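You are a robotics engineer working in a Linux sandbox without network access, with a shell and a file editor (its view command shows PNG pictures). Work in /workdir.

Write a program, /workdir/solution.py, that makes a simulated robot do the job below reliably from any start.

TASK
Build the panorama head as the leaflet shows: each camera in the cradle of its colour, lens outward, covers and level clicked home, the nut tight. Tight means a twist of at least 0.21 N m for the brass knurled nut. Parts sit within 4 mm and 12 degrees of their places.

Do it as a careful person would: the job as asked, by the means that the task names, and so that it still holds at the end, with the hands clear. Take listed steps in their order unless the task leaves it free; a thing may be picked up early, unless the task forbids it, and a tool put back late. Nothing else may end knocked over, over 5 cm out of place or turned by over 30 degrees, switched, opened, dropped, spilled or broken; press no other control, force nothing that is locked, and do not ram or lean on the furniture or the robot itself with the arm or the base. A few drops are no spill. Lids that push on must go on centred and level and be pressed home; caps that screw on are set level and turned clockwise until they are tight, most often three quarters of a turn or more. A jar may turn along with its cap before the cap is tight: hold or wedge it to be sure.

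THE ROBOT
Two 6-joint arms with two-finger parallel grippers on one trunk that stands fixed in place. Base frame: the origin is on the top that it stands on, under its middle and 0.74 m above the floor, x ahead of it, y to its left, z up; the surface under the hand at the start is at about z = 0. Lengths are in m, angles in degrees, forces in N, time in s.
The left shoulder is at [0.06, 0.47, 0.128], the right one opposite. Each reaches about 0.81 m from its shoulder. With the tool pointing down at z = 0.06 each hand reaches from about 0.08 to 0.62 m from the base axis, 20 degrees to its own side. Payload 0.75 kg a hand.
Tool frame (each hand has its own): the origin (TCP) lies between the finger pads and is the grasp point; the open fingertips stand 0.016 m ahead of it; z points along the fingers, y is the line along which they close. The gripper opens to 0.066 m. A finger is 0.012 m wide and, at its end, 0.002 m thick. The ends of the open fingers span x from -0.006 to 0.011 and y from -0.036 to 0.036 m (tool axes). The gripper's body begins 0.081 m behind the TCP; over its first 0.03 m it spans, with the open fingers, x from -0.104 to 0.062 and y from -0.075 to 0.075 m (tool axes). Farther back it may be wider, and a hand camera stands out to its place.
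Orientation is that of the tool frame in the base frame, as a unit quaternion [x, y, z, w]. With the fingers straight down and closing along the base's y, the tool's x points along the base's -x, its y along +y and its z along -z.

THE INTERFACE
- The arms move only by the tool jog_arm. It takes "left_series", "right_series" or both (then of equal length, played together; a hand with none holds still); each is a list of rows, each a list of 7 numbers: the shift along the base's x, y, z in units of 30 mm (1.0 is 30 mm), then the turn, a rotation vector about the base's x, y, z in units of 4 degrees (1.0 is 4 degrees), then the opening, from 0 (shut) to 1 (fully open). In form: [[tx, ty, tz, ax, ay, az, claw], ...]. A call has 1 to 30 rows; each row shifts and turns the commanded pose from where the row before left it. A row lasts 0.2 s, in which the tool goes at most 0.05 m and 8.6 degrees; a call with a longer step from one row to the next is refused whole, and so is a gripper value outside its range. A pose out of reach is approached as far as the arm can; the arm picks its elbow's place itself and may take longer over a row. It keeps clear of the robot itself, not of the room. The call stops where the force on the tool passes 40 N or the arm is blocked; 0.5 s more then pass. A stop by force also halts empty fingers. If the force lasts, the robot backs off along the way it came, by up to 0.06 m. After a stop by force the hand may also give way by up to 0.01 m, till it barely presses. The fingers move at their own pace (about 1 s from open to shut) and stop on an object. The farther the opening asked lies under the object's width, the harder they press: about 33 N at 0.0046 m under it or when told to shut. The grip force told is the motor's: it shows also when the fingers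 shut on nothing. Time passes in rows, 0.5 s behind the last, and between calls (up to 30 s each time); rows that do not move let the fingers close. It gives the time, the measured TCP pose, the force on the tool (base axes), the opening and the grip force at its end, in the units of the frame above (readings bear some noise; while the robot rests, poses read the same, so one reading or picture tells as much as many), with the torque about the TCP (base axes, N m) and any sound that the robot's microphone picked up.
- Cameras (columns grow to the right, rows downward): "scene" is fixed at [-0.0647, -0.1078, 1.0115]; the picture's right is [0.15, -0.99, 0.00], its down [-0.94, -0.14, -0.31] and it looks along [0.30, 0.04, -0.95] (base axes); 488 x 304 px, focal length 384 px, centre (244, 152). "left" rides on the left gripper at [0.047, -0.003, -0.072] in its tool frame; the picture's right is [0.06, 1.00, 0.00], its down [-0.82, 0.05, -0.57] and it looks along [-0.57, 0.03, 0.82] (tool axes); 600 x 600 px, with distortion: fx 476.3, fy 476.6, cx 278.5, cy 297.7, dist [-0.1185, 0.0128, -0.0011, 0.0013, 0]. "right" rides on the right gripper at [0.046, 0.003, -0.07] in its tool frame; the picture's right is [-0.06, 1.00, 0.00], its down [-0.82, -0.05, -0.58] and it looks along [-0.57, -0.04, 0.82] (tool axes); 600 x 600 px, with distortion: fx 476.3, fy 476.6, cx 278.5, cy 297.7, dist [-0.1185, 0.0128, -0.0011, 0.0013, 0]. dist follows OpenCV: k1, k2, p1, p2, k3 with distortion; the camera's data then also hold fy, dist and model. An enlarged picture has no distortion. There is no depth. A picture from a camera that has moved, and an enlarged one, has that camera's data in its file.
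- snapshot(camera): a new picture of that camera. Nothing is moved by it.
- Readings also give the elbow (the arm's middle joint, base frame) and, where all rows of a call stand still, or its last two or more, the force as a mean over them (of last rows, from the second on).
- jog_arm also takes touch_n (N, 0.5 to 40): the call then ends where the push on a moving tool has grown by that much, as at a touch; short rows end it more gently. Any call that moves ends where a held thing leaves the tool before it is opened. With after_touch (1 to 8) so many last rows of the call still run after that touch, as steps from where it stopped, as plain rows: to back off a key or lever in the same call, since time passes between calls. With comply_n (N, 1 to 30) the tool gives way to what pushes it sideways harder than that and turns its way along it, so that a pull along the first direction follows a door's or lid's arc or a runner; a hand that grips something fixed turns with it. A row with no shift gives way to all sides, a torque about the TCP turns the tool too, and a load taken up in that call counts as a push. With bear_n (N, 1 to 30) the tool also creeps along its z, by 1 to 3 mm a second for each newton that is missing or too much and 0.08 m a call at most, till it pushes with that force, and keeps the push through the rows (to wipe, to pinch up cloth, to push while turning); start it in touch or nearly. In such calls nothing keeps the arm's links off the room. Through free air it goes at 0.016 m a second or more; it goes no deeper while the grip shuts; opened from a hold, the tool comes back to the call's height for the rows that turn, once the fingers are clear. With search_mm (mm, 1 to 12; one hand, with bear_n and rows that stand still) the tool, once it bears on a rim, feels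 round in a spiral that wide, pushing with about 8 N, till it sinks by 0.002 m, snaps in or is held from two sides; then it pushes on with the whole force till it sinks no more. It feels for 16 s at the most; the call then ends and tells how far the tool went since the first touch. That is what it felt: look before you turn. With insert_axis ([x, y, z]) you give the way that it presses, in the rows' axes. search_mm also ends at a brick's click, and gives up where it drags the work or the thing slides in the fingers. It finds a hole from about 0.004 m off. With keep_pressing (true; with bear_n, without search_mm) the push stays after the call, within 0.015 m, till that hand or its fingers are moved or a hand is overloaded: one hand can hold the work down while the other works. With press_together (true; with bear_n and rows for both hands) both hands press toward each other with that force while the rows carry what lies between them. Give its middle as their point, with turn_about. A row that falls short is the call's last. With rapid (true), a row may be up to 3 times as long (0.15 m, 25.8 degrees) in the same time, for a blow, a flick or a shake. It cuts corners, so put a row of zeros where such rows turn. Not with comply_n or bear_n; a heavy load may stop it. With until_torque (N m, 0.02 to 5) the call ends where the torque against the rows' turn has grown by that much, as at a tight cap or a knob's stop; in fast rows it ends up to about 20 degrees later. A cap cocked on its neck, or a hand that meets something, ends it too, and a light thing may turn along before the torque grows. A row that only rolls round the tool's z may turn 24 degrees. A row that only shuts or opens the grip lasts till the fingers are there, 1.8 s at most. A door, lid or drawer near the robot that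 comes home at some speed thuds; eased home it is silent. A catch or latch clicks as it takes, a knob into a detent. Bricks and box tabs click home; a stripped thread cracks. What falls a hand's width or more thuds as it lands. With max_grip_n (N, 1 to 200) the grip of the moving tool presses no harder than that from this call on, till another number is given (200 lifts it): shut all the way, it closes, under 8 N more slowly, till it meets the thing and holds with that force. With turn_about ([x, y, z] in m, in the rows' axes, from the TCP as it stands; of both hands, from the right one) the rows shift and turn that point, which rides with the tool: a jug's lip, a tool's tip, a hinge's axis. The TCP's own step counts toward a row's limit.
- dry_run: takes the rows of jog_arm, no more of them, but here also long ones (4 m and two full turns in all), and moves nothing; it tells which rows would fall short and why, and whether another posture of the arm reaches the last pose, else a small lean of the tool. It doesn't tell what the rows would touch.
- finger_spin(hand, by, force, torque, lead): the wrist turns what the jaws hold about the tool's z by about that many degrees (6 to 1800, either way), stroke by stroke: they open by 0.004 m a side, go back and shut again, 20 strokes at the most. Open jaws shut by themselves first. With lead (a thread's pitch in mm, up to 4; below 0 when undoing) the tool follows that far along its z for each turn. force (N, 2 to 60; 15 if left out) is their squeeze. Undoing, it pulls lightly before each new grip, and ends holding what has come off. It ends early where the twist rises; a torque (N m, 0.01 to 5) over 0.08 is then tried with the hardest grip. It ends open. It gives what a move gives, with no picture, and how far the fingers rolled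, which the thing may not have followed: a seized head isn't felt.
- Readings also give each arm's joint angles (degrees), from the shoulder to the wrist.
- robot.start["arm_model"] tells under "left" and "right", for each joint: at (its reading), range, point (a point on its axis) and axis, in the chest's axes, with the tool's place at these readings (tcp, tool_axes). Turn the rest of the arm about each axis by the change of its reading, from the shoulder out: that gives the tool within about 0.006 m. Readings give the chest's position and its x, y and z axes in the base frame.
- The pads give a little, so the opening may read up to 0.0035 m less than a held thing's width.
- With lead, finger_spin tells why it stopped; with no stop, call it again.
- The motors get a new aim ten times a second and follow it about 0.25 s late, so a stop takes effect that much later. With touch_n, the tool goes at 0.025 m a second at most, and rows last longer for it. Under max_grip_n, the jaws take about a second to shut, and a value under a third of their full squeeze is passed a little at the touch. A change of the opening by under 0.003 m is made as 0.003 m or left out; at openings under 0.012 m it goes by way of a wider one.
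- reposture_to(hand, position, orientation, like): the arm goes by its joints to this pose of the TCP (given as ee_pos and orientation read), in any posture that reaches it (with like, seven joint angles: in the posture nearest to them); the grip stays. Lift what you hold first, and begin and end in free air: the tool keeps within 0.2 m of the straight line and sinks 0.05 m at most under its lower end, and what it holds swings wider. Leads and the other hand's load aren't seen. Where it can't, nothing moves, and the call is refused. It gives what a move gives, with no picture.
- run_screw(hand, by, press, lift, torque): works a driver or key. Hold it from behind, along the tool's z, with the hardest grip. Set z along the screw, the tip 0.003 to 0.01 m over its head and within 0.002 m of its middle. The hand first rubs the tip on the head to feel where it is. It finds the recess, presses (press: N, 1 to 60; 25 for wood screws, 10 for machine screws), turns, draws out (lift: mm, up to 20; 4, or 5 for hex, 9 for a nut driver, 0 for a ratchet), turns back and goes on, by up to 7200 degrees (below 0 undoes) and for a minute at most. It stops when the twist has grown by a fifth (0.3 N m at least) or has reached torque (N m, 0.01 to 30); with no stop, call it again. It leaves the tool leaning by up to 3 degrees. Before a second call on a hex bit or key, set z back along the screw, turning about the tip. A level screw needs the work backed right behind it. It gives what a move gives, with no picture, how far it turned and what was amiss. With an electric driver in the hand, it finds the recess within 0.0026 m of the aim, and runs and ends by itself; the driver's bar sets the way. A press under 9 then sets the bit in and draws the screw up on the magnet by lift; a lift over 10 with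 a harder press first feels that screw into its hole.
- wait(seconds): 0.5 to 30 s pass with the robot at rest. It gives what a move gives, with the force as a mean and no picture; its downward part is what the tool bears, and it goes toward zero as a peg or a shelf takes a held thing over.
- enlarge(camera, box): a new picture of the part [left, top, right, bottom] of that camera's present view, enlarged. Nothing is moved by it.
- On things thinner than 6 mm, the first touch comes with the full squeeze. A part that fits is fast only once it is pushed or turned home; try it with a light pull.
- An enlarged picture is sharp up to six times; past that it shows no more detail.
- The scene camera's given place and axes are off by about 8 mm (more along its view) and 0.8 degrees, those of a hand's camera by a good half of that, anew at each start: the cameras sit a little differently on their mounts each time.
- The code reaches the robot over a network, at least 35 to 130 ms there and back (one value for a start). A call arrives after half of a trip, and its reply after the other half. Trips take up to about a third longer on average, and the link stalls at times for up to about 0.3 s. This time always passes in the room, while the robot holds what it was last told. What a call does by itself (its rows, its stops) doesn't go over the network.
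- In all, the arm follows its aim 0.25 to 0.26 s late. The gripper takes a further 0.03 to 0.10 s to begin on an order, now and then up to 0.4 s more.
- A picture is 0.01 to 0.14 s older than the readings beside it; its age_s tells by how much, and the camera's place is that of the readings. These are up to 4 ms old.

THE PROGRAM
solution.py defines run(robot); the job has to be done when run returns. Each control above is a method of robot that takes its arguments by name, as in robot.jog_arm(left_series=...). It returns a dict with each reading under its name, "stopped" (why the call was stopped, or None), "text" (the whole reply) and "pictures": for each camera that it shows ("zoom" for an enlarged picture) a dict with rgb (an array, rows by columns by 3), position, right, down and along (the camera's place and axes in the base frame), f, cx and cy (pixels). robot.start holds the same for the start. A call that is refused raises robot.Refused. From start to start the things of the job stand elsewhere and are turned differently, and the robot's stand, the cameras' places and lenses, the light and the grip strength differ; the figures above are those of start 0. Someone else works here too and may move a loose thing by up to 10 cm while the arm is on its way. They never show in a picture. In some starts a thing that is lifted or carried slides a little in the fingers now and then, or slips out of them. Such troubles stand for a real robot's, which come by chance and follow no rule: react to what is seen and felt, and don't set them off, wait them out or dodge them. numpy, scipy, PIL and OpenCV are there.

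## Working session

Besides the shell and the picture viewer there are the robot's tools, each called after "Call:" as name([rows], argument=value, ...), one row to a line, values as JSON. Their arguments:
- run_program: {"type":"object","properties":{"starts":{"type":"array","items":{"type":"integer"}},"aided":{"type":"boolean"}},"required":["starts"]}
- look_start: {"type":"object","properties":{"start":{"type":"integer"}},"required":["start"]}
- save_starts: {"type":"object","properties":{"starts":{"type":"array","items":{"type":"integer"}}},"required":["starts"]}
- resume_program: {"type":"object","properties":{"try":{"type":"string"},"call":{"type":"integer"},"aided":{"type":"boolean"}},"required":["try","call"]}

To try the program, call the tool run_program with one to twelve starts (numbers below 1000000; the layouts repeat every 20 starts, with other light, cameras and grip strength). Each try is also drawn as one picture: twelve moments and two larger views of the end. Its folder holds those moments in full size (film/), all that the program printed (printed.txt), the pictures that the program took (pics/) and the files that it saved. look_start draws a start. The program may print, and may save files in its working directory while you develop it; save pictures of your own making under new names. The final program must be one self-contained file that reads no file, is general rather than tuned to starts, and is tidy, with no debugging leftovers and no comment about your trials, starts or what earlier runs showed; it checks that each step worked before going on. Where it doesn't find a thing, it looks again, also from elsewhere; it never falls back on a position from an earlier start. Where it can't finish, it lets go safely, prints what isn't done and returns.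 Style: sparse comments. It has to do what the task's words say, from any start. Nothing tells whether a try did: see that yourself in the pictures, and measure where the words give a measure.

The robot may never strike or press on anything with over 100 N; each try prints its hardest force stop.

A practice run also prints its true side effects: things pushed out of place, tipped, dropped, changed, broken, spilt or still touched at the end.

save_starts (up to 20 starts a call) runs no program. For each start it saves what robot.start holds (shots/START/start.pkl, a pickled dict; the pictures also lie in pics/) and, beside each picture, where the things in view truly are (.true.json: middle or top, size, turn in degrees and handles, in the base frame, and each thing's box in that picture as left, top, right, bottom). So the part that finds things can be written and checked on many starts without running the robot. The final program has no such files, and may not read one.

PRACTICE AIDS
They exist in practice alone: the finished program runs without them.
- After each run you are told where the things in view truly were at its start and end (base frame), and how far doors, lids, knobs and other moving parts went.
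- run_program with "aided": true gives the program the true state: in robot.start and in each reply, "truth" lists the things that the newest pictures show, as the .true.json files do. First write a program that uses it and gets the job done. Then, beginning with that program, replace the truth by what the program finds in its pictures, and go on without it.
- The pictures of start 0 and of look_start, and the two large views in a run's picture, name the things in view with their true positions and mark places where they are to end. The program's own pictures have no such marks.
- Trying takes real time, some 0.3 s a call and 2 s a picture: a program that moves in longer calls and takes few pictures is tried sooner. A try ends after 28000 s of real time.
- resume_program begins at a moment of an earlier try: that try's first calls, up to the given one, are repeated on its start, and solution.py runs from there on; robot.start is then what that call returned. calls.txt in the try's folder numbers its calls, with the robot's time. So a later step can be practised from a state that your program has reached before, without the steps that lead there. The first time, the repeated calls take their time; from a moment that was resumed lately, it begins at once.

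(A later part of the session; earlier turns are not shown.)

```bash
cd /workdir/dev; cat j_job.py
```

```text
# --------------------------------------------------------------------- job

GRIP = 18.0
TIP = np.array([3.6, 0, 15.8]) * MM
HOME = 2.5 * MM
THREAD_START, THREAD_LENGTH, THREAD_PITCH = 97 * MM, 7 * MM, 1.25 * MM
STROKE = 155 * DEG
EASY_REACH = 0.543
FIRM = 0.34  # N m as read: what the nut needs, the wrist's friction and a margin


def plumb(arm, point):
    """The least turn away from the upright that lets the arm's tool reach down along it to a point."""
    axis = np.cross(unit((point - arm.shoulder) * [1, 1, 0]), EZ)
    turns = [rot(axis * lean) for lean in np.arange(0, 30, 0.5) * DEG]
    return next((R for R in turns if arm.model.joints(pose(point, R @ pointing(0)))[2] > 30 * DEG), turns[-1])


@dataclass
class Step:
    """A part, its seat on an earlier one, and how far above that seat it first meets its guide."""
    name: str
    kind: Kind
    base: "Step" = None
    seat: np.ndarray = None
    entry: float = 0.0
    clicks: bool = False
    thing: Thing = None
    tries: int = 0

    @property
    def screws(self):
        return self.kind.name == "nut"

    @property
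    def upright(self):
        return (2 if self.screws else 17) * DEG

    @property
    def goal(self):
        return self.base.thing.T @ self.seat

    def goal_for(self, arm):
        """The goal; the nut, which is turned by the wrist, leans as the hand has to."""
        goal = self.goal
        return pose(goal[:3, 3], plumb(arm, goal[:3, 3] + [0, 0, 30 * MM]) @ goal[:3, :3]) if self.screws else goal

    def holds(self, thing, within=3 * MM):
        T = inv(self.goal) @ thing.T
        turn = tilt_of(T) if self.kind.round else min(norm(rotvec(T[:3, :3] @ R)) for R in self.kind.symmetry)
        run_down = np.clip(T[2, 3], -THREAD_LENGTH * self.screws, 0)
        return norm(T[:3, 3] - run_down * EZ) < within and turn < 7 * DEG


def leaflet_steps():
    head = Step("the head", HEAD_KIND)
    cameras = [Step(f"the {colour} camera", KINDS[colour + " camera"], head, CRADLES[colour], 13 * MM) for colour in COLOURS]
    top = DECK + 58 * MM
    clamp = Step("the clamp", KINDS["clamp"], head, pose([0, 0, top]), POST_TOP - top)
    return [head, Step("the spacer tube", KINDS["tube"], head, pose([0, 0, DECK]), POST_TOP - DECK),
            Step("the level", KINDS["level"], head, SOCKET, 7 * MM, clicks=True), *cameras,
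            *[Step(step.name + "'s cell", KINDS["cell"], step, pose([0, 0, 19 * MM]), 25 * MM) for step in cameras],
            *[Step(step.name + "'s cover", KINDS["cover"], step, pose([0, 0, 44 * MM]), 10 * MM, True) for step in cameras],
            clamp, Step("the nut", KINDS["nut"], clamp, pose([0, 0, THREAD_START - top]), POST_TOP - THREAD_START)]


def measure_held(scene, view, thing, wide, enough=0.75):
    """Finds how a thing lies in the fingers, where it may have slid or swung; tells whether it was seen."""
    doubt = spread(np.array([2.5, 1, 2.5]) * MM, np.array([3, 6, 4]) * DEG, view.tool[:3, :3])
    T, fit = scene.fit(view, thing, doubt, wide)
    if fit.found < enough:
        starts = [shifted(view.tool @ pose(PAD, ry(swing * DEG)) @ pose(-PAD) @ thing.local, [0, 0, -slide * MM])
                  for swing, slide in itertools.product((-30, -15, 0, 15, 30), (-5, 0, 6))]
        other = max((scene.fit(view, thing, 9 * doubt, 4 * MM, start) for start in starts), key=lambda option: option[1].found)
        if other[1].found > max(0.62, fit.found + 0.17):
            T, fit = other
    note("in hand", thing, T, fit, view)
    if seen := fit.found > min(0.5, enough):
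        thing.put(T, view.arm)
    return seen


def measure_seat(bench, view, step, wide):
    """Finds the head anew, and the part on it that the step builds on; tells whether they were in view."""
    scene, head, base = bench.scene, bench.scene.head, step.base.thing
    T, fit = scene.fit(view, head, spread(np.array([1.5, 1.5, 0.7]) * MM, np.array([0.15, 0.15, 0.6]) * DEG), wide)
    if fit.points < 25:
        return False
    if fit.found < 0.55:
        slid = spread(np.array([8, 8, 0.7]) * MM, np.array([0.15, 0.15, 6]) * DEG)
        starts = [nudged(head.T, np.r_[x * MM, y * MM, 0, 0, 0, turn * DEG])
                  for x, y, turn in itertools.product((-7, 0, 7), (-7, 0, 7), (-5, 0, 5))]
        T, fit = max([(T, fit)] + [scene.fit(view, head, slid, 5 * MM, start) for start in starts],
                     key=lambda option: option[1].found + 0.05 * (option[0] is T))
    note("head", head, T, fit, view)
    if fit.found < 0.5:
        bench.unsure.append(head.middle)
        raise Setback("the head is not where it was")
    head.put(T)
    if base is not head:
        T, fit = scene.fit(view, base, spread(np.array([0.8, 0.8, 0.2]) * MM, np.array([0.3, 0.3, 1.2]) * DEG), 2.5 * MM)
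        if fit.found < 0.5:  # it may lean in its seat
            starts = [base.T @ pose(R=rot(5 * DEG * axis)) for axis in (EX, EY, -EX, -EY)]
            T, fit = max([(T, fit)] + [scene.fit(view, base, spread(0.8 * MM, 2.5 * DEG), 3.5 * MM, start) for start in starts],
                         key=lambda option: option[1].found * (option[0] is T or option[1].found > 0.65))
        note("base", base, T, fit, view)
        if fit.found > 0.5:
            base.put(T, head)
    return True


def stroke_start(arm, step):
    """The tool's axes at the start of a stroke on the nut."""
    T = step.goal_for(arm) @ pose([0, 0, 22 * MM], pointing(0))
    return T[:3, :3] @ rz(-STROKE - arm.model.joints(T)[5])


def release(arm):
    arm.grip(arm.opening + 9 * MM)
    arm.way_out = None
    arm.follow(arm.q + np.outer(eased(6), arm.at_height(arm.q, PAD, apply(arm.T, PAD)[2] + 22 * MM) - arm.q))


class Fitting:
    """Brings a held thing home into its seat."""

    def __init__(self, bench, thing, step):
        self.bench, self.scene, self.arm, self.thing, self.step = bench, bench.scene, thing.parent, thing, step
        if step.screws:
            goal = step.goal if thing.local[2, 2] < -math.cos(6 * DEG) else None
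        else:
            goal = plan_landing(self.scene, thing, step.goal, step.entry, step.upright)[1]
        if goal is None:
            raise Setback("it cannot be fitted as it is held")
        self.turn = inv(step.goal) @ goal

    @property
    def goal(self):
        return self.step.goal @ self.turn

    @property
    def height(self):
        return self.thing.T[2, 3] - self.goal[2, 3]

    @property
    def foot(self):
        return self.thing.local[:3, 3]

    def tool(self, height):
        R = stroke_start(self.arm, self.step) if self.step.screws else self.goal[:3, :3] @ self.thing.local[:3, :3].T
        return pose(self.goal[:3, 3] + height * EZ - R @ self.foot, R)

    def over_entry(self, q, height):
        return self.arm.at_height(q, self.foot, self.goal[2, 3] + self.step.entry + height)

    def poised(self):
        q = self.arm.model.joints(self.tool(self.step.entry))
        if not q[2] > 22 * DEG:
            raise Setback("its seat is out of reach as it is held")
        return self.over_entry(q, 9 * MM)

    def measure(self, wide, enough):
        """One picture of the held thing and of what it goes into; tells whether that was in view."""
        view = self.arm.look(np.vstack([self.thing.corners(), self.goal[:3, 3] + 0.05 * np.vstack([UP[:2], -UP[:2]])]))
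        if not measure_held(self.scene, view, self.thing, wide, enough):
            raise Setback("it is not seen in the fingers")
        return measure_seat(self.bench, view, self.step, wide)

    def enter(self):
        """Aims from just above, and then sinks by the shoulder alone, which keeps the aim."""
        arm, thing, entry = self.arm, self.thing, self.step.entry
        self.bench.travel(arm, raised(arm, self.poised(), thing.corners(thing.local), CRUISE))
        if not (seen := self.measure(5 * MM, 0.75)):
            arm.follow(arm.q + np.outer(eased(6), 0.6 * (self.poised() - arm.q)))
            seen = self.measure(5 * MM, 0.4)
        arm.follow(arm.q + np.outer(eased(10), self.poised() - arm.q))
        if not (self.measure(2.5 * MM, 0.4) or seen):
            raise Setback("its seat is not in view")
        if arm.settle(self.tool(entry), self.foot, 0.5 * MM, ahead=True, tries=8) > 2.5:
            arm.settle(self.tool(entry), self.foot, 0.8 * MM, angle=2 * DEG, ahead=True, tries=5)
        note("aimed", 0.0, self.height, gap(self.goal, thing.T))
        arm.way_out = self.tool(entry + 6 * MM)
        for depth in (5 * MM, 4 * MM):
            if self.height > entry - 1.5 * MM:
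                arm.follow([self.over_entry(arm.q, h) for h in np.linspace(self.height - entry, -depth, 7)[1:]],
                           fine=True, touching=True, rest=2)
                note("entered", self.height, gap(self.goal, thing.T), arm.force)

    def lower(self):
        """Feels the way down, pushing harder and wiggling where it sticks. The fingers may bar the last bit."""
        arm, thing = self.arm, self.thing
        for push in (7, 8, 14, 20):
            before = np.inf
            while HOME < self.height < before - 1.5 * MM:
                before = self.height
                arm.line(self.tool(max(before - 9 * MM, -1 * MM)), 0.005, touching=True, rest=2)
            note("down", self.height, gap(self.goal, thing.T), arm.force)
            arm.bear(-push * EZ, self.foot)
            measure_held(self.scene, arm.look(thing.corners(), margin=50), thing, 4 * MM, 0.6)
            note("borne", push, self.height, gap(self.goal, thing.T), arm.force, arm.clicked)
            if self.height < HOME:
                return
            if tilt_of(thing.T) > 8 * DEG or (push > 7 and self.height > self.step.entry - 2 * MM):
                break
            if push < 20:
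                arm.wiggle()
        if self.height > min(5.5 * MM, self.step.entry - 3 * MM) or tilt_of(thing.T) > 5 * DEG:
            raise Setback("it does not go in")

    def centre(self):
        """A catch only takes a part that lies in its middle."""
        if not self.arm.clicked and norm(gap(self.goal, self.thing.T)[:2]) > 1.3 * MM:
            self.arm.bear(-1 * EZ, self.foot)
            self.arm.settle(self.tool(self.height), self.foot, 0.9 * MM, 2 * MM, 3 * DEG, 4)
            note("centred", gap(self.goal, self.thing.T), self.arm.force)

    def click(self, point, forces):
        for force in forces:
            if self.arm.clicked or self.arm.force[2] > 30:
                break
            self.arm.bear(-force * EZ, point)
            note("pushed", force, self.arm.force, self.arm.clicked, apply(self.arm.T, point)[2])
        self.arm.bear(-2 * EZ, point)

    def press(self, forces):
        """Presses the released thing home with the shut fingertips."""
        arm, R = self.arm, self.arm.T[:3, :3]
        above = pose(self.thing.middle + self.thing.kind.mesh.centre + [0, 0, 8 * MM] - R @ TIP, R)
        arm.line(above)
        arm.grip(0)
        arm.settle(above, TIP, 1.5 * MM, 2 * MM, 3 * DEG)
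        arm.line(shifted(above, [0, 0, -9 * MM]), 0.004, touching=True)
        self.click(TIP, forces)
        arm.line(shifted(above, [0, 0, 10 * MM]))
        arm.grip(50 * MM)

    def engage(self):
        """Turns the nut onto the thread under a light push."""
        for end in np.linspace(-95, 165, 5) * DEG:
            self.arm.bear((-5 if self.height > -1.5 * MM else -1) * EZ, self.foot)
            self.arm.roll(end - self.arm.q[5])
            note("engaging", self.height, gap(self.goal, self.thing.T)[:3] / MM, self.arm.force, self.arm.twist * 10)
            if self.height > 3.5 * MM and norm(gap(self.goal, self.thing.T)[:2]) > 4 * MM:
                break
        if self.height > 3.5 * MM:
            raise Setback("it does not take the thread")

    def run(self):
        arm, thing, step = self.arm, self.thing, self.step
        self.enter()
        if step.screws:
            self.engage()
        else:
            self.lower()
        if step.clicks:
            self.centre()
            self.click(self.foot, range(12, 25, 4))
            self.centre()
        else:
            arm.bear(1 * EZ, self.foot)
        short = self.height > HOME
        thing.put(self.goal)
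        release(arm)
        if step.clicks and not arm.clicked:
            self.press(range(16, 49, 4))
        elif short and step.kind.name == "cell":
            self.press([12])
        view, placed = arm.look(thing.corners(), margin=60), thing.T
        found = self.scene.untwin([view], thing, spread(np.array([1, 1, 2]) * MM, 2 * DEG), 4 * MM, 0.25)
        note("after", thing, placed, found, view)
        if found < 0.45 or not step.holds(thing):
            self.bench.lose(thing)
            raise Setback("it is not seen in its seat")
        if step.clicks and not arm.clicked:
            raise Setback("it did not click")
        thing.put(placed, self.scene.head)
        step.thing = thing


class Tightening:
    """Runs the nut down in strokes of the wrist until it takes a firm twist."""

    def __init__(self, bench, step):
        self.bench, self.step, self.nut = bench, step, step.thing
        self.arm = min(bench.arms, key=lambda arm: tilt_of(step.goal_for(arm)) + 0.1 * norm(arm.T[:3, 3] - step.goal[:3, 3]))
        self.left = THREAD_LENGTH + self.nut.T[2, 3] - step.goal[2, 3]

    @property
    def place(self):
        return shifted(self.step.goal, (self.left - THREAD_LENGTH) * EZ)

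    def grasp(self, point, above=0.0):
        R = stroke_start(self.arm, self.step)
        return pose(self.place[:3, 3] + (11.5 * MM + above) * EZ - R @ point, R)

    def measure(self):
        """How far the nut stands above its seat."""
        scene, nut = self.bench.scene, self.nut
        nut.put(self.place, scene.head)
        view = self.arm.look(np.vstack([nut.corners(), self.step.base.thing.corners()]))
        measure_seat(self.bench, view, self.step, 3 * MM)
        nut.put(self.place, scene.head)
        T, fit = scene.fit(view, nut, spread(np.array([0.4, 0.4, 1.5]) * MM, 2 * DEG), 3 * MM)
        note("nut", nut, T, fit, view)
        if fit.found < 0.45:
            self.bench.lose(nut)
            self.step.thing = None
            raise Setback("it is not seen on the thread")
        return float(np.clip(self.left + T[2, 3] - nut.T[2, 3], 0, THREAD_LENGTH))

    def clasp(self, point, force):
        arm, grasp = self.arm, self.grasp(point)
        if norm(gap(arm.T, grasp)[:3]) > 4 * MM:
            arm.line(shifted(grasp, [0, 0, 1.5 * MM]), 0.008)
        worst = arm.settle(grasp, point, 0.9 * MM, 2 * MM, 1.5 * DEG)
        arm.grip(0, force)
        note("regrip", worst, gap(grasp, arm.T), arm.opening, self.left)
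        if abs(arm.opening - 28.5 * MM) > 3.5 * MM:
            raise Setback("the fingers did not close on it")

    def stroke(self):
        """One long turn about the nut's axis; tells whether it met the seat."""
        self.clasp(PAD * EZ, GRIP)
        if self.left > THREAD_LENGTH - 1 * MM:
            self.arm.bear(-4 * EZ, PAD)
        self.arm.roll(STROKE - self.arm.q[5], (20 if self.left > 1.8 * MM else 5) * DEG, until_torque=0.12)
        note("stroke", self.arm.q[5] / DEG, self.arm.twist * 10, self.arm.force, self.arm.opening)
        return bool(self.arm.stopped)

    def wring(self):
        """Small turns with the hardest grip; tells whether the twist became firm."""
        arm = self.arm
        self.clasp(PAD, 200)
        width = arm.opening
        for _ in range(25):
            arm.roll((1 if arm.twist > 0.2 else 2) * DEG)
            note("firm", arm.q[5] / DEG, arm.twist * 10, arm.opening)
            if arm.twist > FIRM or arm.opening < width - 1.5 * MM:
                break
        return arm.twist > FIRM

    def approach(self):
        self.arm.claw = 44 * MM / OPENING
        self.bench.travel(self.arm, self.arm.model.joints(self.grasp(PAD * EZ, 22 * MM)))
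        self.left = self.measure()

    def run(self):
        arm = self.arm
        self.approach()
        seated = self.left < 0.8 * MM
        for _ in range(16):
            firm = seated and self.wring()
            seated = not seated and self.stroke()
            self.left = max(0.0, self.left - THREAD_PITCH * (arm.q[5] + STROKE) / (2 * math.pi))
            arm.grip(44 * MM)
            if firm:
                break
            if seated:
                self.approach()
            else:
                arm.roll(-STROKE - arm.q[5])
                self.left = (self.left + self.measure()) / 2
        release(arm)
        if not firm or self.measure() > 1.5 * MM:
            raise Setback("it is not tight")
        return True


class Job(Bench):
    def __init__(self, robot):
        super().__init__(robot)
        self.steps = leaflet_steps()
        self.shunned, self.misfits, self.tight = [], 0, False

    def prepare(self):
        views = self.calibrate()
        self.steps[0].thing = self.scene.head
        views += self.survey(np.ones(len(TABLE)), 12)
        self.take_stock(views, 0.6, True)

    def forget_clicks(self):
        for arm in self.arms:
            arm.clicked = False

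    def inspect(self, arm, thing):
        """Looks closely at a loose thing; tells whether it lies much as was thought."""
        view, before = arm.look(thing.corners(), margin=60), thing.T
        found = self.scene.untwin([view], thing, spread(np.array([5, 5, 1.5]) * MM, np.array([3, 3, 8]) * DEG), 5 * MM, 0.12)
        note("inspect", thing, before, found, view)
        if found < 0.55:
            self.scene.mirages.append((thing.kind, thing.middle))
            self.lose(thing)
            raise Setback("it is no longer where it was")
        change = gap(before, thing.T)
        return norm(change[:3]) < 6 * MM and norm(change[3:]) < 12 * DEG

    def pick(self, thing, leg):
        """Takes a thing up, unless it turns out to need another plan."""
        arm = leg.arm
        _, tool, opening = leg.pick.choice(leg.grasp)
        hold, width = inv(thing.T) @ tool, thing.kind.widths[leg.grasp]
        arm.claw = opening / OPENING
        self.forget_clicks()
        self.shunned.append((arm, tool))
        self.travel(arm, arm.solve(leg.pick.course(tool)[2]))
        if not self.inspect(arm, thing):
            self.shunned.pop()
            return
        tool = thing.T @ hold
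        arm.way_out = tool @ pose([0, 0, -30 * MM])
        for back, within in ((18 * MM, 1.5 * MM), (0, 1.0 * MM)):
            goal = tool @ pose([0, 0, -back])
            arm.line(shifted(goal, [0, 0, 1.5 * MM]), 0.008, touching=not back)
            note("approach", gap(goal, arm.T), arm.force)
            worst = arm.settle(goal, PAD, within, 3 * MM if back else 1 * MM, 2 * DEG, 2 if back else 4)
            note("settled", worst, gap(goal, arm.T), arm.force)
            if worst > 3.5:
                self.unsure.append(thing.middle)
                raise Setback("the fingers do not get to it")
        arm.grip(0, GRIP)
        note("grip", arm.opening, width)
        if arm.clicked:  # the fingers have nudged it home
            return release(arm)
        if abs(arm.opening - width + 1.5 * MM) > 3.5 * MM:
            arm.grip(opening)
            self.unsure.append(thing.middle)
            raise Setback("the fingers did not close on it")
        lift = 18 * MM
        if norm((thing.middle - self.scene.head.middle)[:2]) < 0.01:
            lift = max(lift, POST_TOP + 8 * MM - thing.T[2, 3])
        thing.put(thing.T, arm)
        thing.local[1, 3] -= apply(thing.local @ hold, PAD)[1]
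        self.misfits, arm.way_out = 0, None
        arm.line(shifted(arm.T, [0, 0, lift]), 0.008)

    def set_down(self, thing, stop=None):
        arm = thing.parent
        goal = None if stop is None else plan_landing(self.scene, thing, stop, 5 * MM, 35 * DEG)[1]
        goal = plan_stop(self.scene, thing) if goal is None else goal
        if goal is None:
            raise Setback("there is nowhere to put it down")
        self.travel(arm, arm.solve(shifted(goal, [0, 0, 25 * MM]) @ inv(thing.local)))
        seen = measure_held(self.scene, arm.look(thing.corners(), margin=50), thing, 5 * MM)
        tool = goal @ inv(thing.local)
        arm.line(shifted(tool, [0, 0, 5 * MM]), 0.006)
        arm.settle(shifted(tool, [0, 0, 4 * MM]), thing.local[:3, 3], 2 * MM, 2 * MM)
        arm.line(shifted(tool, [0, 0, -1.5 * MM]), 0.003, touching=True)
        note("set down", gap(goal, thing.T), arm.force)
        thing.put(shifted(goal, (thing.T - goal)[:3, 3] * [1, 1, 0]))
        release(arm)
        if not seen or all(norm(goal[2, :3] - rest[2]) > 3 * DEG for rest in thing.kind.rests):
            self.unsure.append(thing.middle)

    def fetch(self, step):
        """Takes up the handiest part for a step, and sets it down again if it needs another grasp."""
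        options, clicked = [], any(arm.clicked for arm in self.arms)
        for thing in self.scene.things:
            if thing.kind is step.kind and thing.parent is None:
                if step.holds(thing, 8 * MM) and clicked if step.clicks else step.holds(thing):
                    thing.put(thing.T, self.scene.head)
                    step.thing = thing
                    return
                in_the_way = norm((thing.middle - self.scene.head.middle)[:2]) < 0.09
                for local in [thing.local] + [thing.twin(OVER)] * (thing.kind.name == "tube" and tilt_of(thing.T) > 45 * DEG):
                    thing.local = local
                    leg = plan_carry(self.scene, thing, step, self.shunned)
                    options.append((leg.cost - 20 * in_the_way, leg, thing, local))
        cost, leg, thing, local = min(options, key=lambda option: option[0], default=(np.inf, None, None, None))
        if not np.isfinite(cost):
            self.unsure += [option[2].middle for option in options]
            raise Setback("no way to take it was found" if options else "it was not found")
        thing.local = local
        note("PLAN", step.name, leg.arm.name, leg.cost, leg.direct, leg.stopover is not None, math.degrees(math.acos(-leg.pick.choice(leg.grasp)[1][2, 2])), thing.kind.widths[leg.grasp])
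        self.pick(thing, leg)
        if thing.parent and not leg.direct:
            self.set_down(thing, leg.stopover)

    def plan_slide(self, arm):
        """A free shift of the head that brings its post within the arm's easy reach, and near the other's."""
        head = self.scene.head
        obstacles = self.scene.obstacles([head] + [thing for thing in self.scene.things if thing.parent is head])
        ways = np.array([rz(way * DEG) @ EX for way in range(0, 360, 10)])
        rim = head.middle * [1, 1, 0] + 87 * MM * ways + 9 * MM * EZ
        room = min(8 * MM, obstacles.clearance(rim) - 0.5 * MM)

        def cost(shift):
            near, far = (norm((head.middle + shift - one.shoulder)[:2]) for one in (arm, self.other(arm)))
            return max(near, EASY_REACH) + 0.2 * far + 0.1 * norm(shift)
        longest = max(46 * MM, norm((head.middle - arm.shoulder)[:2]) - EASY_REACH + 10 * MM)
        shifts = [length * way for way in ways for length in np.arange(10 * MM, longest, 5 * MM)]
        return next((shift for shift in sorted(shifts, key=cost) if cost(shift) < cost(0) - 6 * MM
                     and min(obstacles.clearance(rim + t * shift) for t in (0.25, 0.5, 0.75, 1)) > room), None)

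    def draw_near(self, reach):
        """Slides the head closer by its post, if it stands farther than that from both arms."""
        head, tube = self.scene.head, self.steps[1]
        arm = min(self.arms, key=lambda arm: norm((head.middle - arm.shoulder)[:2]))
        out = (head.middle - arm.shoulder)[:2]
        shift = None if norm(out) < reach or any(map(self.held, self.arms)) else self.plan_slide(arm)
        if shift is None:
            return
        bare = all(thing.parent is None and norm((thing.middle - head.middle)[:2]) > 0.09 for thing in self.scene.things)
        height = 45 * MM if bare else POST_TOP - 10 * MM
        turns = [pointing(math.atan2(out[1], out[0]), lean * DEG) for lean in range(0, 50, 2)]
        R = next((R for R in turns if arm.model.joints(pose(head.middle + 0.07 * EZ - R @ TIP, R))[2] > 44 * DEG), turns[-1])

        def grasp(z):
            return pose(apply(head.T, [0, 0, z]) - R @ TIP, R)

        arm.claw = 44 * MM / OPENING
        self.travel(arm, arm.solve(grasp(POST_TOP + 20 * MM)))
        measure_seat(self, arm.look(head.corners()), tube, 5 * MM)
        arm.line(grasp(height + 2 * MM), 0.008)
        arm.settle(grasp(height), TIP, 1.2 * MM, 2 * MM, 3 * DEG)
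        arm.grip(0, 200)
        note("post", arm.opening, shift / MM, gap(grasp(height), arm.T))
        if not 4 * MM < arm.opening < 17 * MM:
            raise Setback("the fingers did not close on the post")
        start, before = head.T, apply(arm.T, TIP)
        arm.bear(11 * unit(shift), TIP)
        for share in np.minimum(np.arange(1, norm(shift) / (4 * MM) + 3) * 4 * MM / norm(shift), 1):
            miss = np.clip(before + share * shift - apply(arm.T, TIP), -7 * MM, 7 * MM)
            arm.jog([np.r_[0.4 * miss, 0, 0, 0]] * 2)
            head.put(shifted(start, (apply(arm.T, TIP) - before) * [1, 1, 0]))
            note("drawn", (apply(arm.T, TIP) - before) / MM, arm.force, arm.opening)
            if norm(arm.force) > 32:
                break
        arm.bear(0 * EZ, TIP)
        arm.grip(44 * MM)
        arm.line(grasp(POST_TOP + 20 * MM), 0.008)
        measure_seat(self, arm.look(head.corners()), tube, 5 * MM)

    def advance(self, step):
        """Does the next thing that a step needs."""
        if step.thing is not None:
            self.tight = Tightening(self, step).run()
            return
        if step.base is None:
            return self.prepare()
        self.draw_near(EASY_REACH + (13 if step.screws or step is self.steps[1] else 55) * MM)
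        if not any(map(self.held, self.arms)):
            self.fetch(step)
        for thing in filter(None, map(self.held, self.arms)):
            self.misfits += 1
            if self.misfits > 1:
                measure_held(self.scene, thing.parent.look(thing.corners(), margin=60), thing, 5 * MM)
            if self.misfits > 3:
                self.set_down(thing)
            else:
                Fitting(self, thing, step).run()

    def recover(self):
        """Notes what has left the fingers, and draws the hands out into free air."""
        if any("force" in (arm.stopped or "") for arm in self.arms):
            self.unsure += [thing.middle for thing in self.scene.standing()]
        for arm in self.arms:
            arm.jog([STILL] * 6)
            thing = self.held(arm)
            if thing and arm.opening < 5 * MM:
                thing.put(thing.T)
                self.lose(thing)
            elif thing and arm.clicked:
                thing.put(thing.T)
                release(arm)
                self.unsure.append(thing.middle)
            elif not thing and arm.claw == 0:
                arm.grip(arm.opening + 10 * MM)
            way_out, arm.way_out = arm.way_out, None
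            if way_out is not None:
                arm.line(pose(way_out[:3, 3], arm.T[:3, :3]), 0.008, touching=True)

    def work(self):
        """Goes through the leaflet, trying a step again after a setback."""
        upset = False
        while not self.tight:
            step = next((step for step in self.steps if step.thing is None), self.steps[-1])
            if not step.tries:
                self.forget_clicks()
            step.tries += 1
            if step.tries > (20 if step.base else 5):
                return
            note("STEP", step.name, step.tries, checkpoint=not upset)
            try:
                if upset:
                    self.recover()
                upset = False
                if step.base and (self.unsure or step.kind in self.missing()):
                    self.search(step)
                self.advance(step)
            except (Setback, ValueError, self.robot.Refused) as trouble:
                print(f"Setback with {step.name}: {trouble}")
                note("TROUBLE", trouble=trouble)
                upset = True

    def leave(self):
        """Puts down whatever is still held and parks the hands."""
        for _ in range(3):
            try:
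                if not self.tight:
                    self.recover()
                for thing in filter(None, map(self.held, self.arms)):
                    self.set_down(thing)
                for arm in sorted(self.arms, key=lambda arm: abs(arm.T[1, 3])):
                    self.park(arm)
                return
            except (Setback, ValueError, self.robot.Refused) as trouble:
                print(f"Setback in leaving: {trouble}")


def run(robot):
    job = Job(robot)
    job.work()
    job.leave()
    undone = [step.name for step in job.steps if step.thing is None] + ["tightening the nut"] * (not job.tight)
    print("Not done: " + ", ".join(undone) if undone else "The panorama head is built.")
```

```bash
cd /workdir/dev; cat i_bench.py; cat final.py; cat ed.py
```

```text
# ------------------------------------------------------ moving and looking

SEARCH_ORDER = [KINDS[name] for name in [colour + " camera" for colour in COLOURS]
                + ["clamp", "cell", "nut", "cover", "level", "tube"]]


class Bench:
    """Moves the arms about over the table and keeps the scene up to date."""

    def __init__(self, robot):
        self.robot = robot
        self.arms = [Arm(robot, "left"), Arm(robot, "right")]
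        self.scene = Scene(self.arms)
        self.unsure, self.random = [], np.random.default_rng(0)

    def other(self, arm):
        return self.arms[arm is self.arms[0]]

    def held(self, arm):
        return next((thing for thing in self.scene.things if thing.parent is arm), None)

    def travel(self, arm, goal, alone=True):
        """Rises by the shoulder, crosses above everything and sinks to the joint angles."""
        if goal is None:
            raise Setback("a pose is out of reach")
        if alone:
            self.park(self.other(arm))
        thing = self.held(arm)
        points = hand_points(arm.opening)[0][::5]
        if thing:
            points = np.vstack([points, thing.corners(thing.local)])
        first, last = (raised(arm, q, points, CRUISE) for q in (arm.q, goal))
        if arm.adrift:
            arm.follow(arm.q + np.outer(eased(10), first - arm.q), touching=True)
            arm.reposture(first)
        path = joint_path(arm.q, first, 0.025)
        for a, b in itertools.pairwise(past_trunk(arm, first, last, points)):
            path += [raised(arm, q, points, CRUISE) for q in joint_path(a, b, 0.028 if thing else 0.04)]
        path += joint_path(last, goal, 0.02)
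        if path:
            arm.follow(path)

    def park(self, arm):
        q = arm.solve(pose([0.26, 0.42 * arm.side, 0.2], pointing(0, 10 * DEG)))
        if np.abs(q - arm.q)[:3].max() > 8 * DEG:
            self.travel(arm, q, alone=False)

    def viewpoints(self, arm, target, leans, low):
        """Joint angles from which the camera sees a point, clear of the fingers."""
        turns = [rot(lean * DEG * rz(way) @ EX) for lean in leans for way in np.arange(8 if lean else 1) * 45 * DEG]
        tools = np.array([viewpoint(target, distance, R @ pointing(heading * DEG))
                          for R in turns for heading in range(0, 360, 30) for distance in (0.24, 0.3)])
        obstacles, points = self.scene.obstacles(), hand_points(OPENING)[0][::9]
        return [q for q, T in zip(arm.model.rough_joints(tools), tools) if posture_cost(q) < 4 and abs(q[0]) < 105 * DEG
                and apply(T, points)[:, 2].min() > low and obstacles.clearance(apply(T, points)) > 0.03]

    def lookouts(self, arm):
        """Postures high over the table, and how well each shows each point of it."""
        obstacles, points = self.scene.obstacles(), hand_points(OPENING)[0][::9]
        fingers = Backdrop([(mesh, inv(arm.model.mount) @ pose([6 * MM, side * 27 * MM, 0]))
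                            for side, mesh in FINGERS.items()])
        options = []
        for waist, shoulder, elbow, lean, roll in itertools.product(
                range(-15, 106, 15), (-35, -20, 0, 15, 30), (40, 60, 80, 100), (0, 20, 40), range(-150, 151, 50)):
            q = np.radians([-arm.side * waist, shoulder, elbow, 0, 180 - lean - shoulder - elbow, roll])
            if posture_cost(q) <= 2:
                T = arm.model.tool(q)
                hand = apply(T, points)
                if hand[:, 2].min() > 0.17 and obstacles.clearance(hand) > 0.03:
                    options.append((q, coverage(T @ arm.model.mount, fingers)))
        return [np.array(column) for column in zip(*options)]

    def survey(self, need, count):
        """Yields pictures, taken by the empty hands, of the places that most need looking at."""
        arms = sorted((arm for arm in self.arms if not self.held(arm)), key=lambda arm: abs(arm.T[1, 3]))
        need = need * (self.scene.obstacles().distances(TABLE)[:4].min(0) > 0)
        for arm in arms:
            side = np.clip(0.5 + arm.side * TABLE[:, 1] / 0.2, 0, 1) if len(arms) > 1 else 1.0
            share = count if arm is arms[-1] else round(count * (need * side).sum() / need.sum())
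            count -= share
            angles, cover = self.lookouts(arm) if share else (None, None)
            for _ in range(share):
                effort = 1 + 0.1 * np.abs(angles - arm.q).max(1) + 0.15 * self.random.random(len(angles))
                best = (cover @ (need * side) / effort).argmax()
                self.travel(arm, angles[best])
                if arm.claw < 1:
                    arm.grip(OPENING)
                need *= 1 - 0.7 * cover[best]
                cover[np.abs(angles - angles[best])[:, :5].max(1) < 12 * DEG] *= 0.5
                yield arm.look()

    def sight_head(self):
        """The head's rough pose, from the fixed camera or, failing that, from the hands'."""
        for arm in self.arms:
            self.park(arm)
        picture = self.robot.snapshot(camera="scene")["pictures"]["scene"]
        head, score = find_head([View(picture, white_balance(picture["rgb"]))])
        views = self.survey(np.exp(-(TABLE[:, 1] / 0.2) ** 2), 8)
        while score < 0.5 and (view := next(views, None)):
            head, score = max((head, score), find_head([view]), key=lambda found: found[1])
        note("head sighted", score, head[:3, 3] / MM)
        return head

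    def calibrate(self):
        """Views the head from many sides with each hand, and so learns where the hands truly are."""
        survey, views = Survey(self.arms, self.sight_head()), []
        self.scene.leaflet = easel([survey.head[0, 3] + 0.11, 0])
        weight, prior = np.linalg.inv(spread(0.5 * MM, 0.15 * DEG)), np.linalg.inv(spread(0.02, 5 * DEG))

        def worth(q):
            J = survey.expect(arm, q)[1]
            gain = np.linalg.slogdet(np.eye(6) + weight @ J @ survey.covariance @ J.T)[1]
            tried = sum(view.arm is arm and norm(view.q - q) < 25 * DEG for view in views)
            return gain - 0.3 * np.abs(q - arm.q).max() - 10 * tried

        # The first hand looks once more at the end, in case the head was moved between the two.
        for arm, wanted in zip(self.arms * 2, (6, 7, 7)):
            misses = 0
            while (good := sum(owner is arm for owner, _, _ in survey.sightings)) < wanted:
                leans, low = ((0, 15, 30), 0.15) if good else ((0, 10, 20), 0.18)
                self.travel(arm, max(self.viewpoints(arm, survey.head[:3, 3] + [0, 0, 0.02], leans, low), key=worth, default=None))
                view = arm.look()
                start = survey.expect(arm, view.q)[0] if good > 1 else inv(view.at) @ find_head([view])[0]
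                fit = fit_pose(view, [(HEAD, np.eye(4))], start, prior, self.scene.bodies(view), (30, 16, 8, 4, 3), 700)
                views.append(view)
                note("sighting", arm.name, fit.found, survey.surprise(arm, view.q, fit))
                if fit.found > 0.7 and survey.surprise(arm, view.q, fit) < 60:
                    survey.add(arm, view.q, fit)
                    misses = 0
                elif (misses := misses + 1) == 3:
                    raise Setback("the head did not stay in sight")
        note("plausible", sum(norm(arm.model.values / Calibration.SPREAD) ** 2 for arm in self.arms))
        if sum(norm(arm.model.values / Calibration.SPREAD) ** 2 for arm in self.arms) > 100:
            raise Setback("the sightings of the head disagree")
        self.scene.head = Thing(HEAD_KIND, survey.head)
        for view in views:
            view.tool = view.arm.model.tool(view.q)
            view.at = view.tool @ view.arm.model.mount
        return views

    def lose(self, thing):
        self.scene.things.remove(thing)
        self.unsure.append(thing.middle)

    def missing(self):
        known = [thing.kind for thing in self.scene.things]
        counts = {kind: (3 if kind.name in ("cell", "cover") else 1) - known.count(kind) for kind in SEARCH_ORDER}
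        return {kind: count for kind, count in counts.items() if count}

    def examine(self, kind, place, least):
        """Seeks a thing in enlarged pictures of a place, taken from several sides."""
        arm = min(self.arms, key=lambda arm: norm(arm.shoulder - place) + bool(self.held(arm)))
        obstacles, options, views = self.scene.obstacles(), [], []
        for q in self.viewpoints(arm, place, (0, 15, 30), 0.14):
            way = unit((arm.model.tool(q) @ arm.model.mount)[:3, 3] - place)
            if way[2] > 0.6:
                options.append((q, way, obstacles.clearance(place + np.outer(np.linspace(0.025, 0.2, 12), way)) < 3 * MM))

        def worth(option):
            q, way, hidden = option
            apart = min((norm(way - unit(view.at[:3, 3] - place)) for view in views), default=0)
            return apart - hidden - 0.08 * np.abs(q - arm.q).max()

        for _ in range(4 if options else 0):
            self.travel(arm, max(options, key=worth)[0])
            views.append(arm.look(place + (kind.mesh.radius + 0.02) * WAYS, least=280))
        note("close-ups", kind.name, place / MM, views=views)
        search = Search(self.scene, views)
        search.hide_all()
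        search.find(kind, 1, least, [place])

    def take_stock(self, views, least, whole, step=None):
        """Checks the known things against pictures and finds the missing ones, in the step's seat, too."""
        scene, search = self.scene, Search(self.scene, views)
        note("stock", len(views), least, views=views)
        if whole:
            scene.leaflet = find_leaflet(views)[0] or scene.leaflet
            search.find_trays()
        filled = [thing.kind.name.split()[0] for thing in scene.things if thing.parent is scene.head]
        sure = not search.misses(scene.head, FLAT) or search.find_head(filled)
        for thing in [thing for thing in scene.things if thing.parent is None]:
            if search.misses(thing, 2 * NEAR):
                self.lose(thing)
        if step and step.kind in self.missing():
            thing = Thing(step.kind, step.goal)
            if (search.shows(thing, spread(3 * MM, 8 * DEG), 6 * MM) or 0) > 0.55:
                scene.things.append(thing)
        search.hide_all()
        suspects = [(kind, place) for kind, count in self.missing().items() for place in search.find(kind, count, PLAIN)]
        for kind, place in suspects:
            if kind in self.missing() and not search.taken(place):
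                self.examine(kind, place, least)
        self.unsure += [place for kind, place in suspects if kind in self.missing()]
        note("stock taken", sure, *[kind.name for kind in self.missing()])
        if sure and not self.missing():
            self.unsure = []

    def search(self, step):
        """Looks round the unsure places, and ever wider, until all things are accounted for."""
        views = []
        for radius, count, least in ((0.08, min(3 + len(self.unsure), 12), 0.6), (0.16, 6, 0.55), (None, 12, 0.47)):
            if radius is None or self.unsure:
                need = np.ones(len(TABLE)) if radius is None else np.max(
                    [np.exp(-np.linalg.norm((TABLE - place)[:, :2] / radius, axis=1) ** 2) for place in self.unsure], 0)
                views += self.survey(need, count)
                self.take_stock(views, least, radius is None, step)
                if not self.unsure and not self.missing():
                    break
        self.unsure = []
import glob,re,ast,sys,builtins
src=''.join(open(f).read() for f in sorted(glob.glob('/workdir/dev/[a-k]_*.py')))
out=[l for l in src.split('\n') if not l.strip().startswith('note(')]
src='\n'.join(out)
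src=src.replace('worst = arm.settle(grasp, point','arm.settle(grasp, point')
assert 'note(' not in src
tree=ast.parse(src);open('/workdir/solution.py','w').write(src)
print(len(out),'lines; long:',[i+1 for i,l in enumerate(out) if len(l)>130])
loads={n.id for n in ast.walk(tree) if isinstance(n,ast.Name) and isinstance(n.ctx,ast.Load)}|{n.attr for n in ast.walk(tree) if isinstance(n,ast.Attribute) and isinstance(n.ctx,ast.Load)}
for n in ast.walk(tree):
    if isinstance(n,(ast.FunctionDef,ast.ClassDef)) and n.name not in loads and not n.name.startswith('__'): print('unused def',n.name)
    if isinstance(n,ast.Attribute) and isinstance(n.ctx,ast.Store) and n.attr not in loads: print('unused attr',n.attr,n.lineno)
    if isinstance(n,(ast.Import,ast.ImportFrom)):
        for a in n.names:
            if (a.asname or a.name).split('.')[0] not in loads: print('unused import',a.name)
    if isinstance(n,ast.FunctionDef):
        L={m.id for m in ast.walk(n) if isinstance(m,ast.Name) and isinstance(m.ctx,ast.Load)}
        for x in {m.id for m in ast.walk(n) if isinstance(m,ast.Name) and isinstance(m.ctx,ast.Store)}|{a.arg for a in n.args.args}:
            if x not in L and x not in('_','self'): print('unused local',n.name,x)
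for n in tree.body:
    if isinstance(n,ast.Assign):
        for m in ast.walk(n):
            if isinstance(m,ast.Name) and isinstance(m.ctx,ast.Store) and m.id not in loads and m.id!='_': print('unused global',m.id)
def sub(f,a,b):
    f='/workdir/dev/'+f;s=open(f).read(); assert s.count(a)==1,(f,s.count(a),a); open(f,'w').write(s.replace(a,b))
def cut(f,a,b,new):
    "replace from the start of a up to the start of b (None: end)"
    f='/workdir/dev/'+f;s=open(f).read(); assert s.count(a)==1,(f,s.count(a),a); i=s.index(a); j=len(s) if b is None else s.index(b,i); open(f,'w').write(s[:i]+new+s[j:])
```

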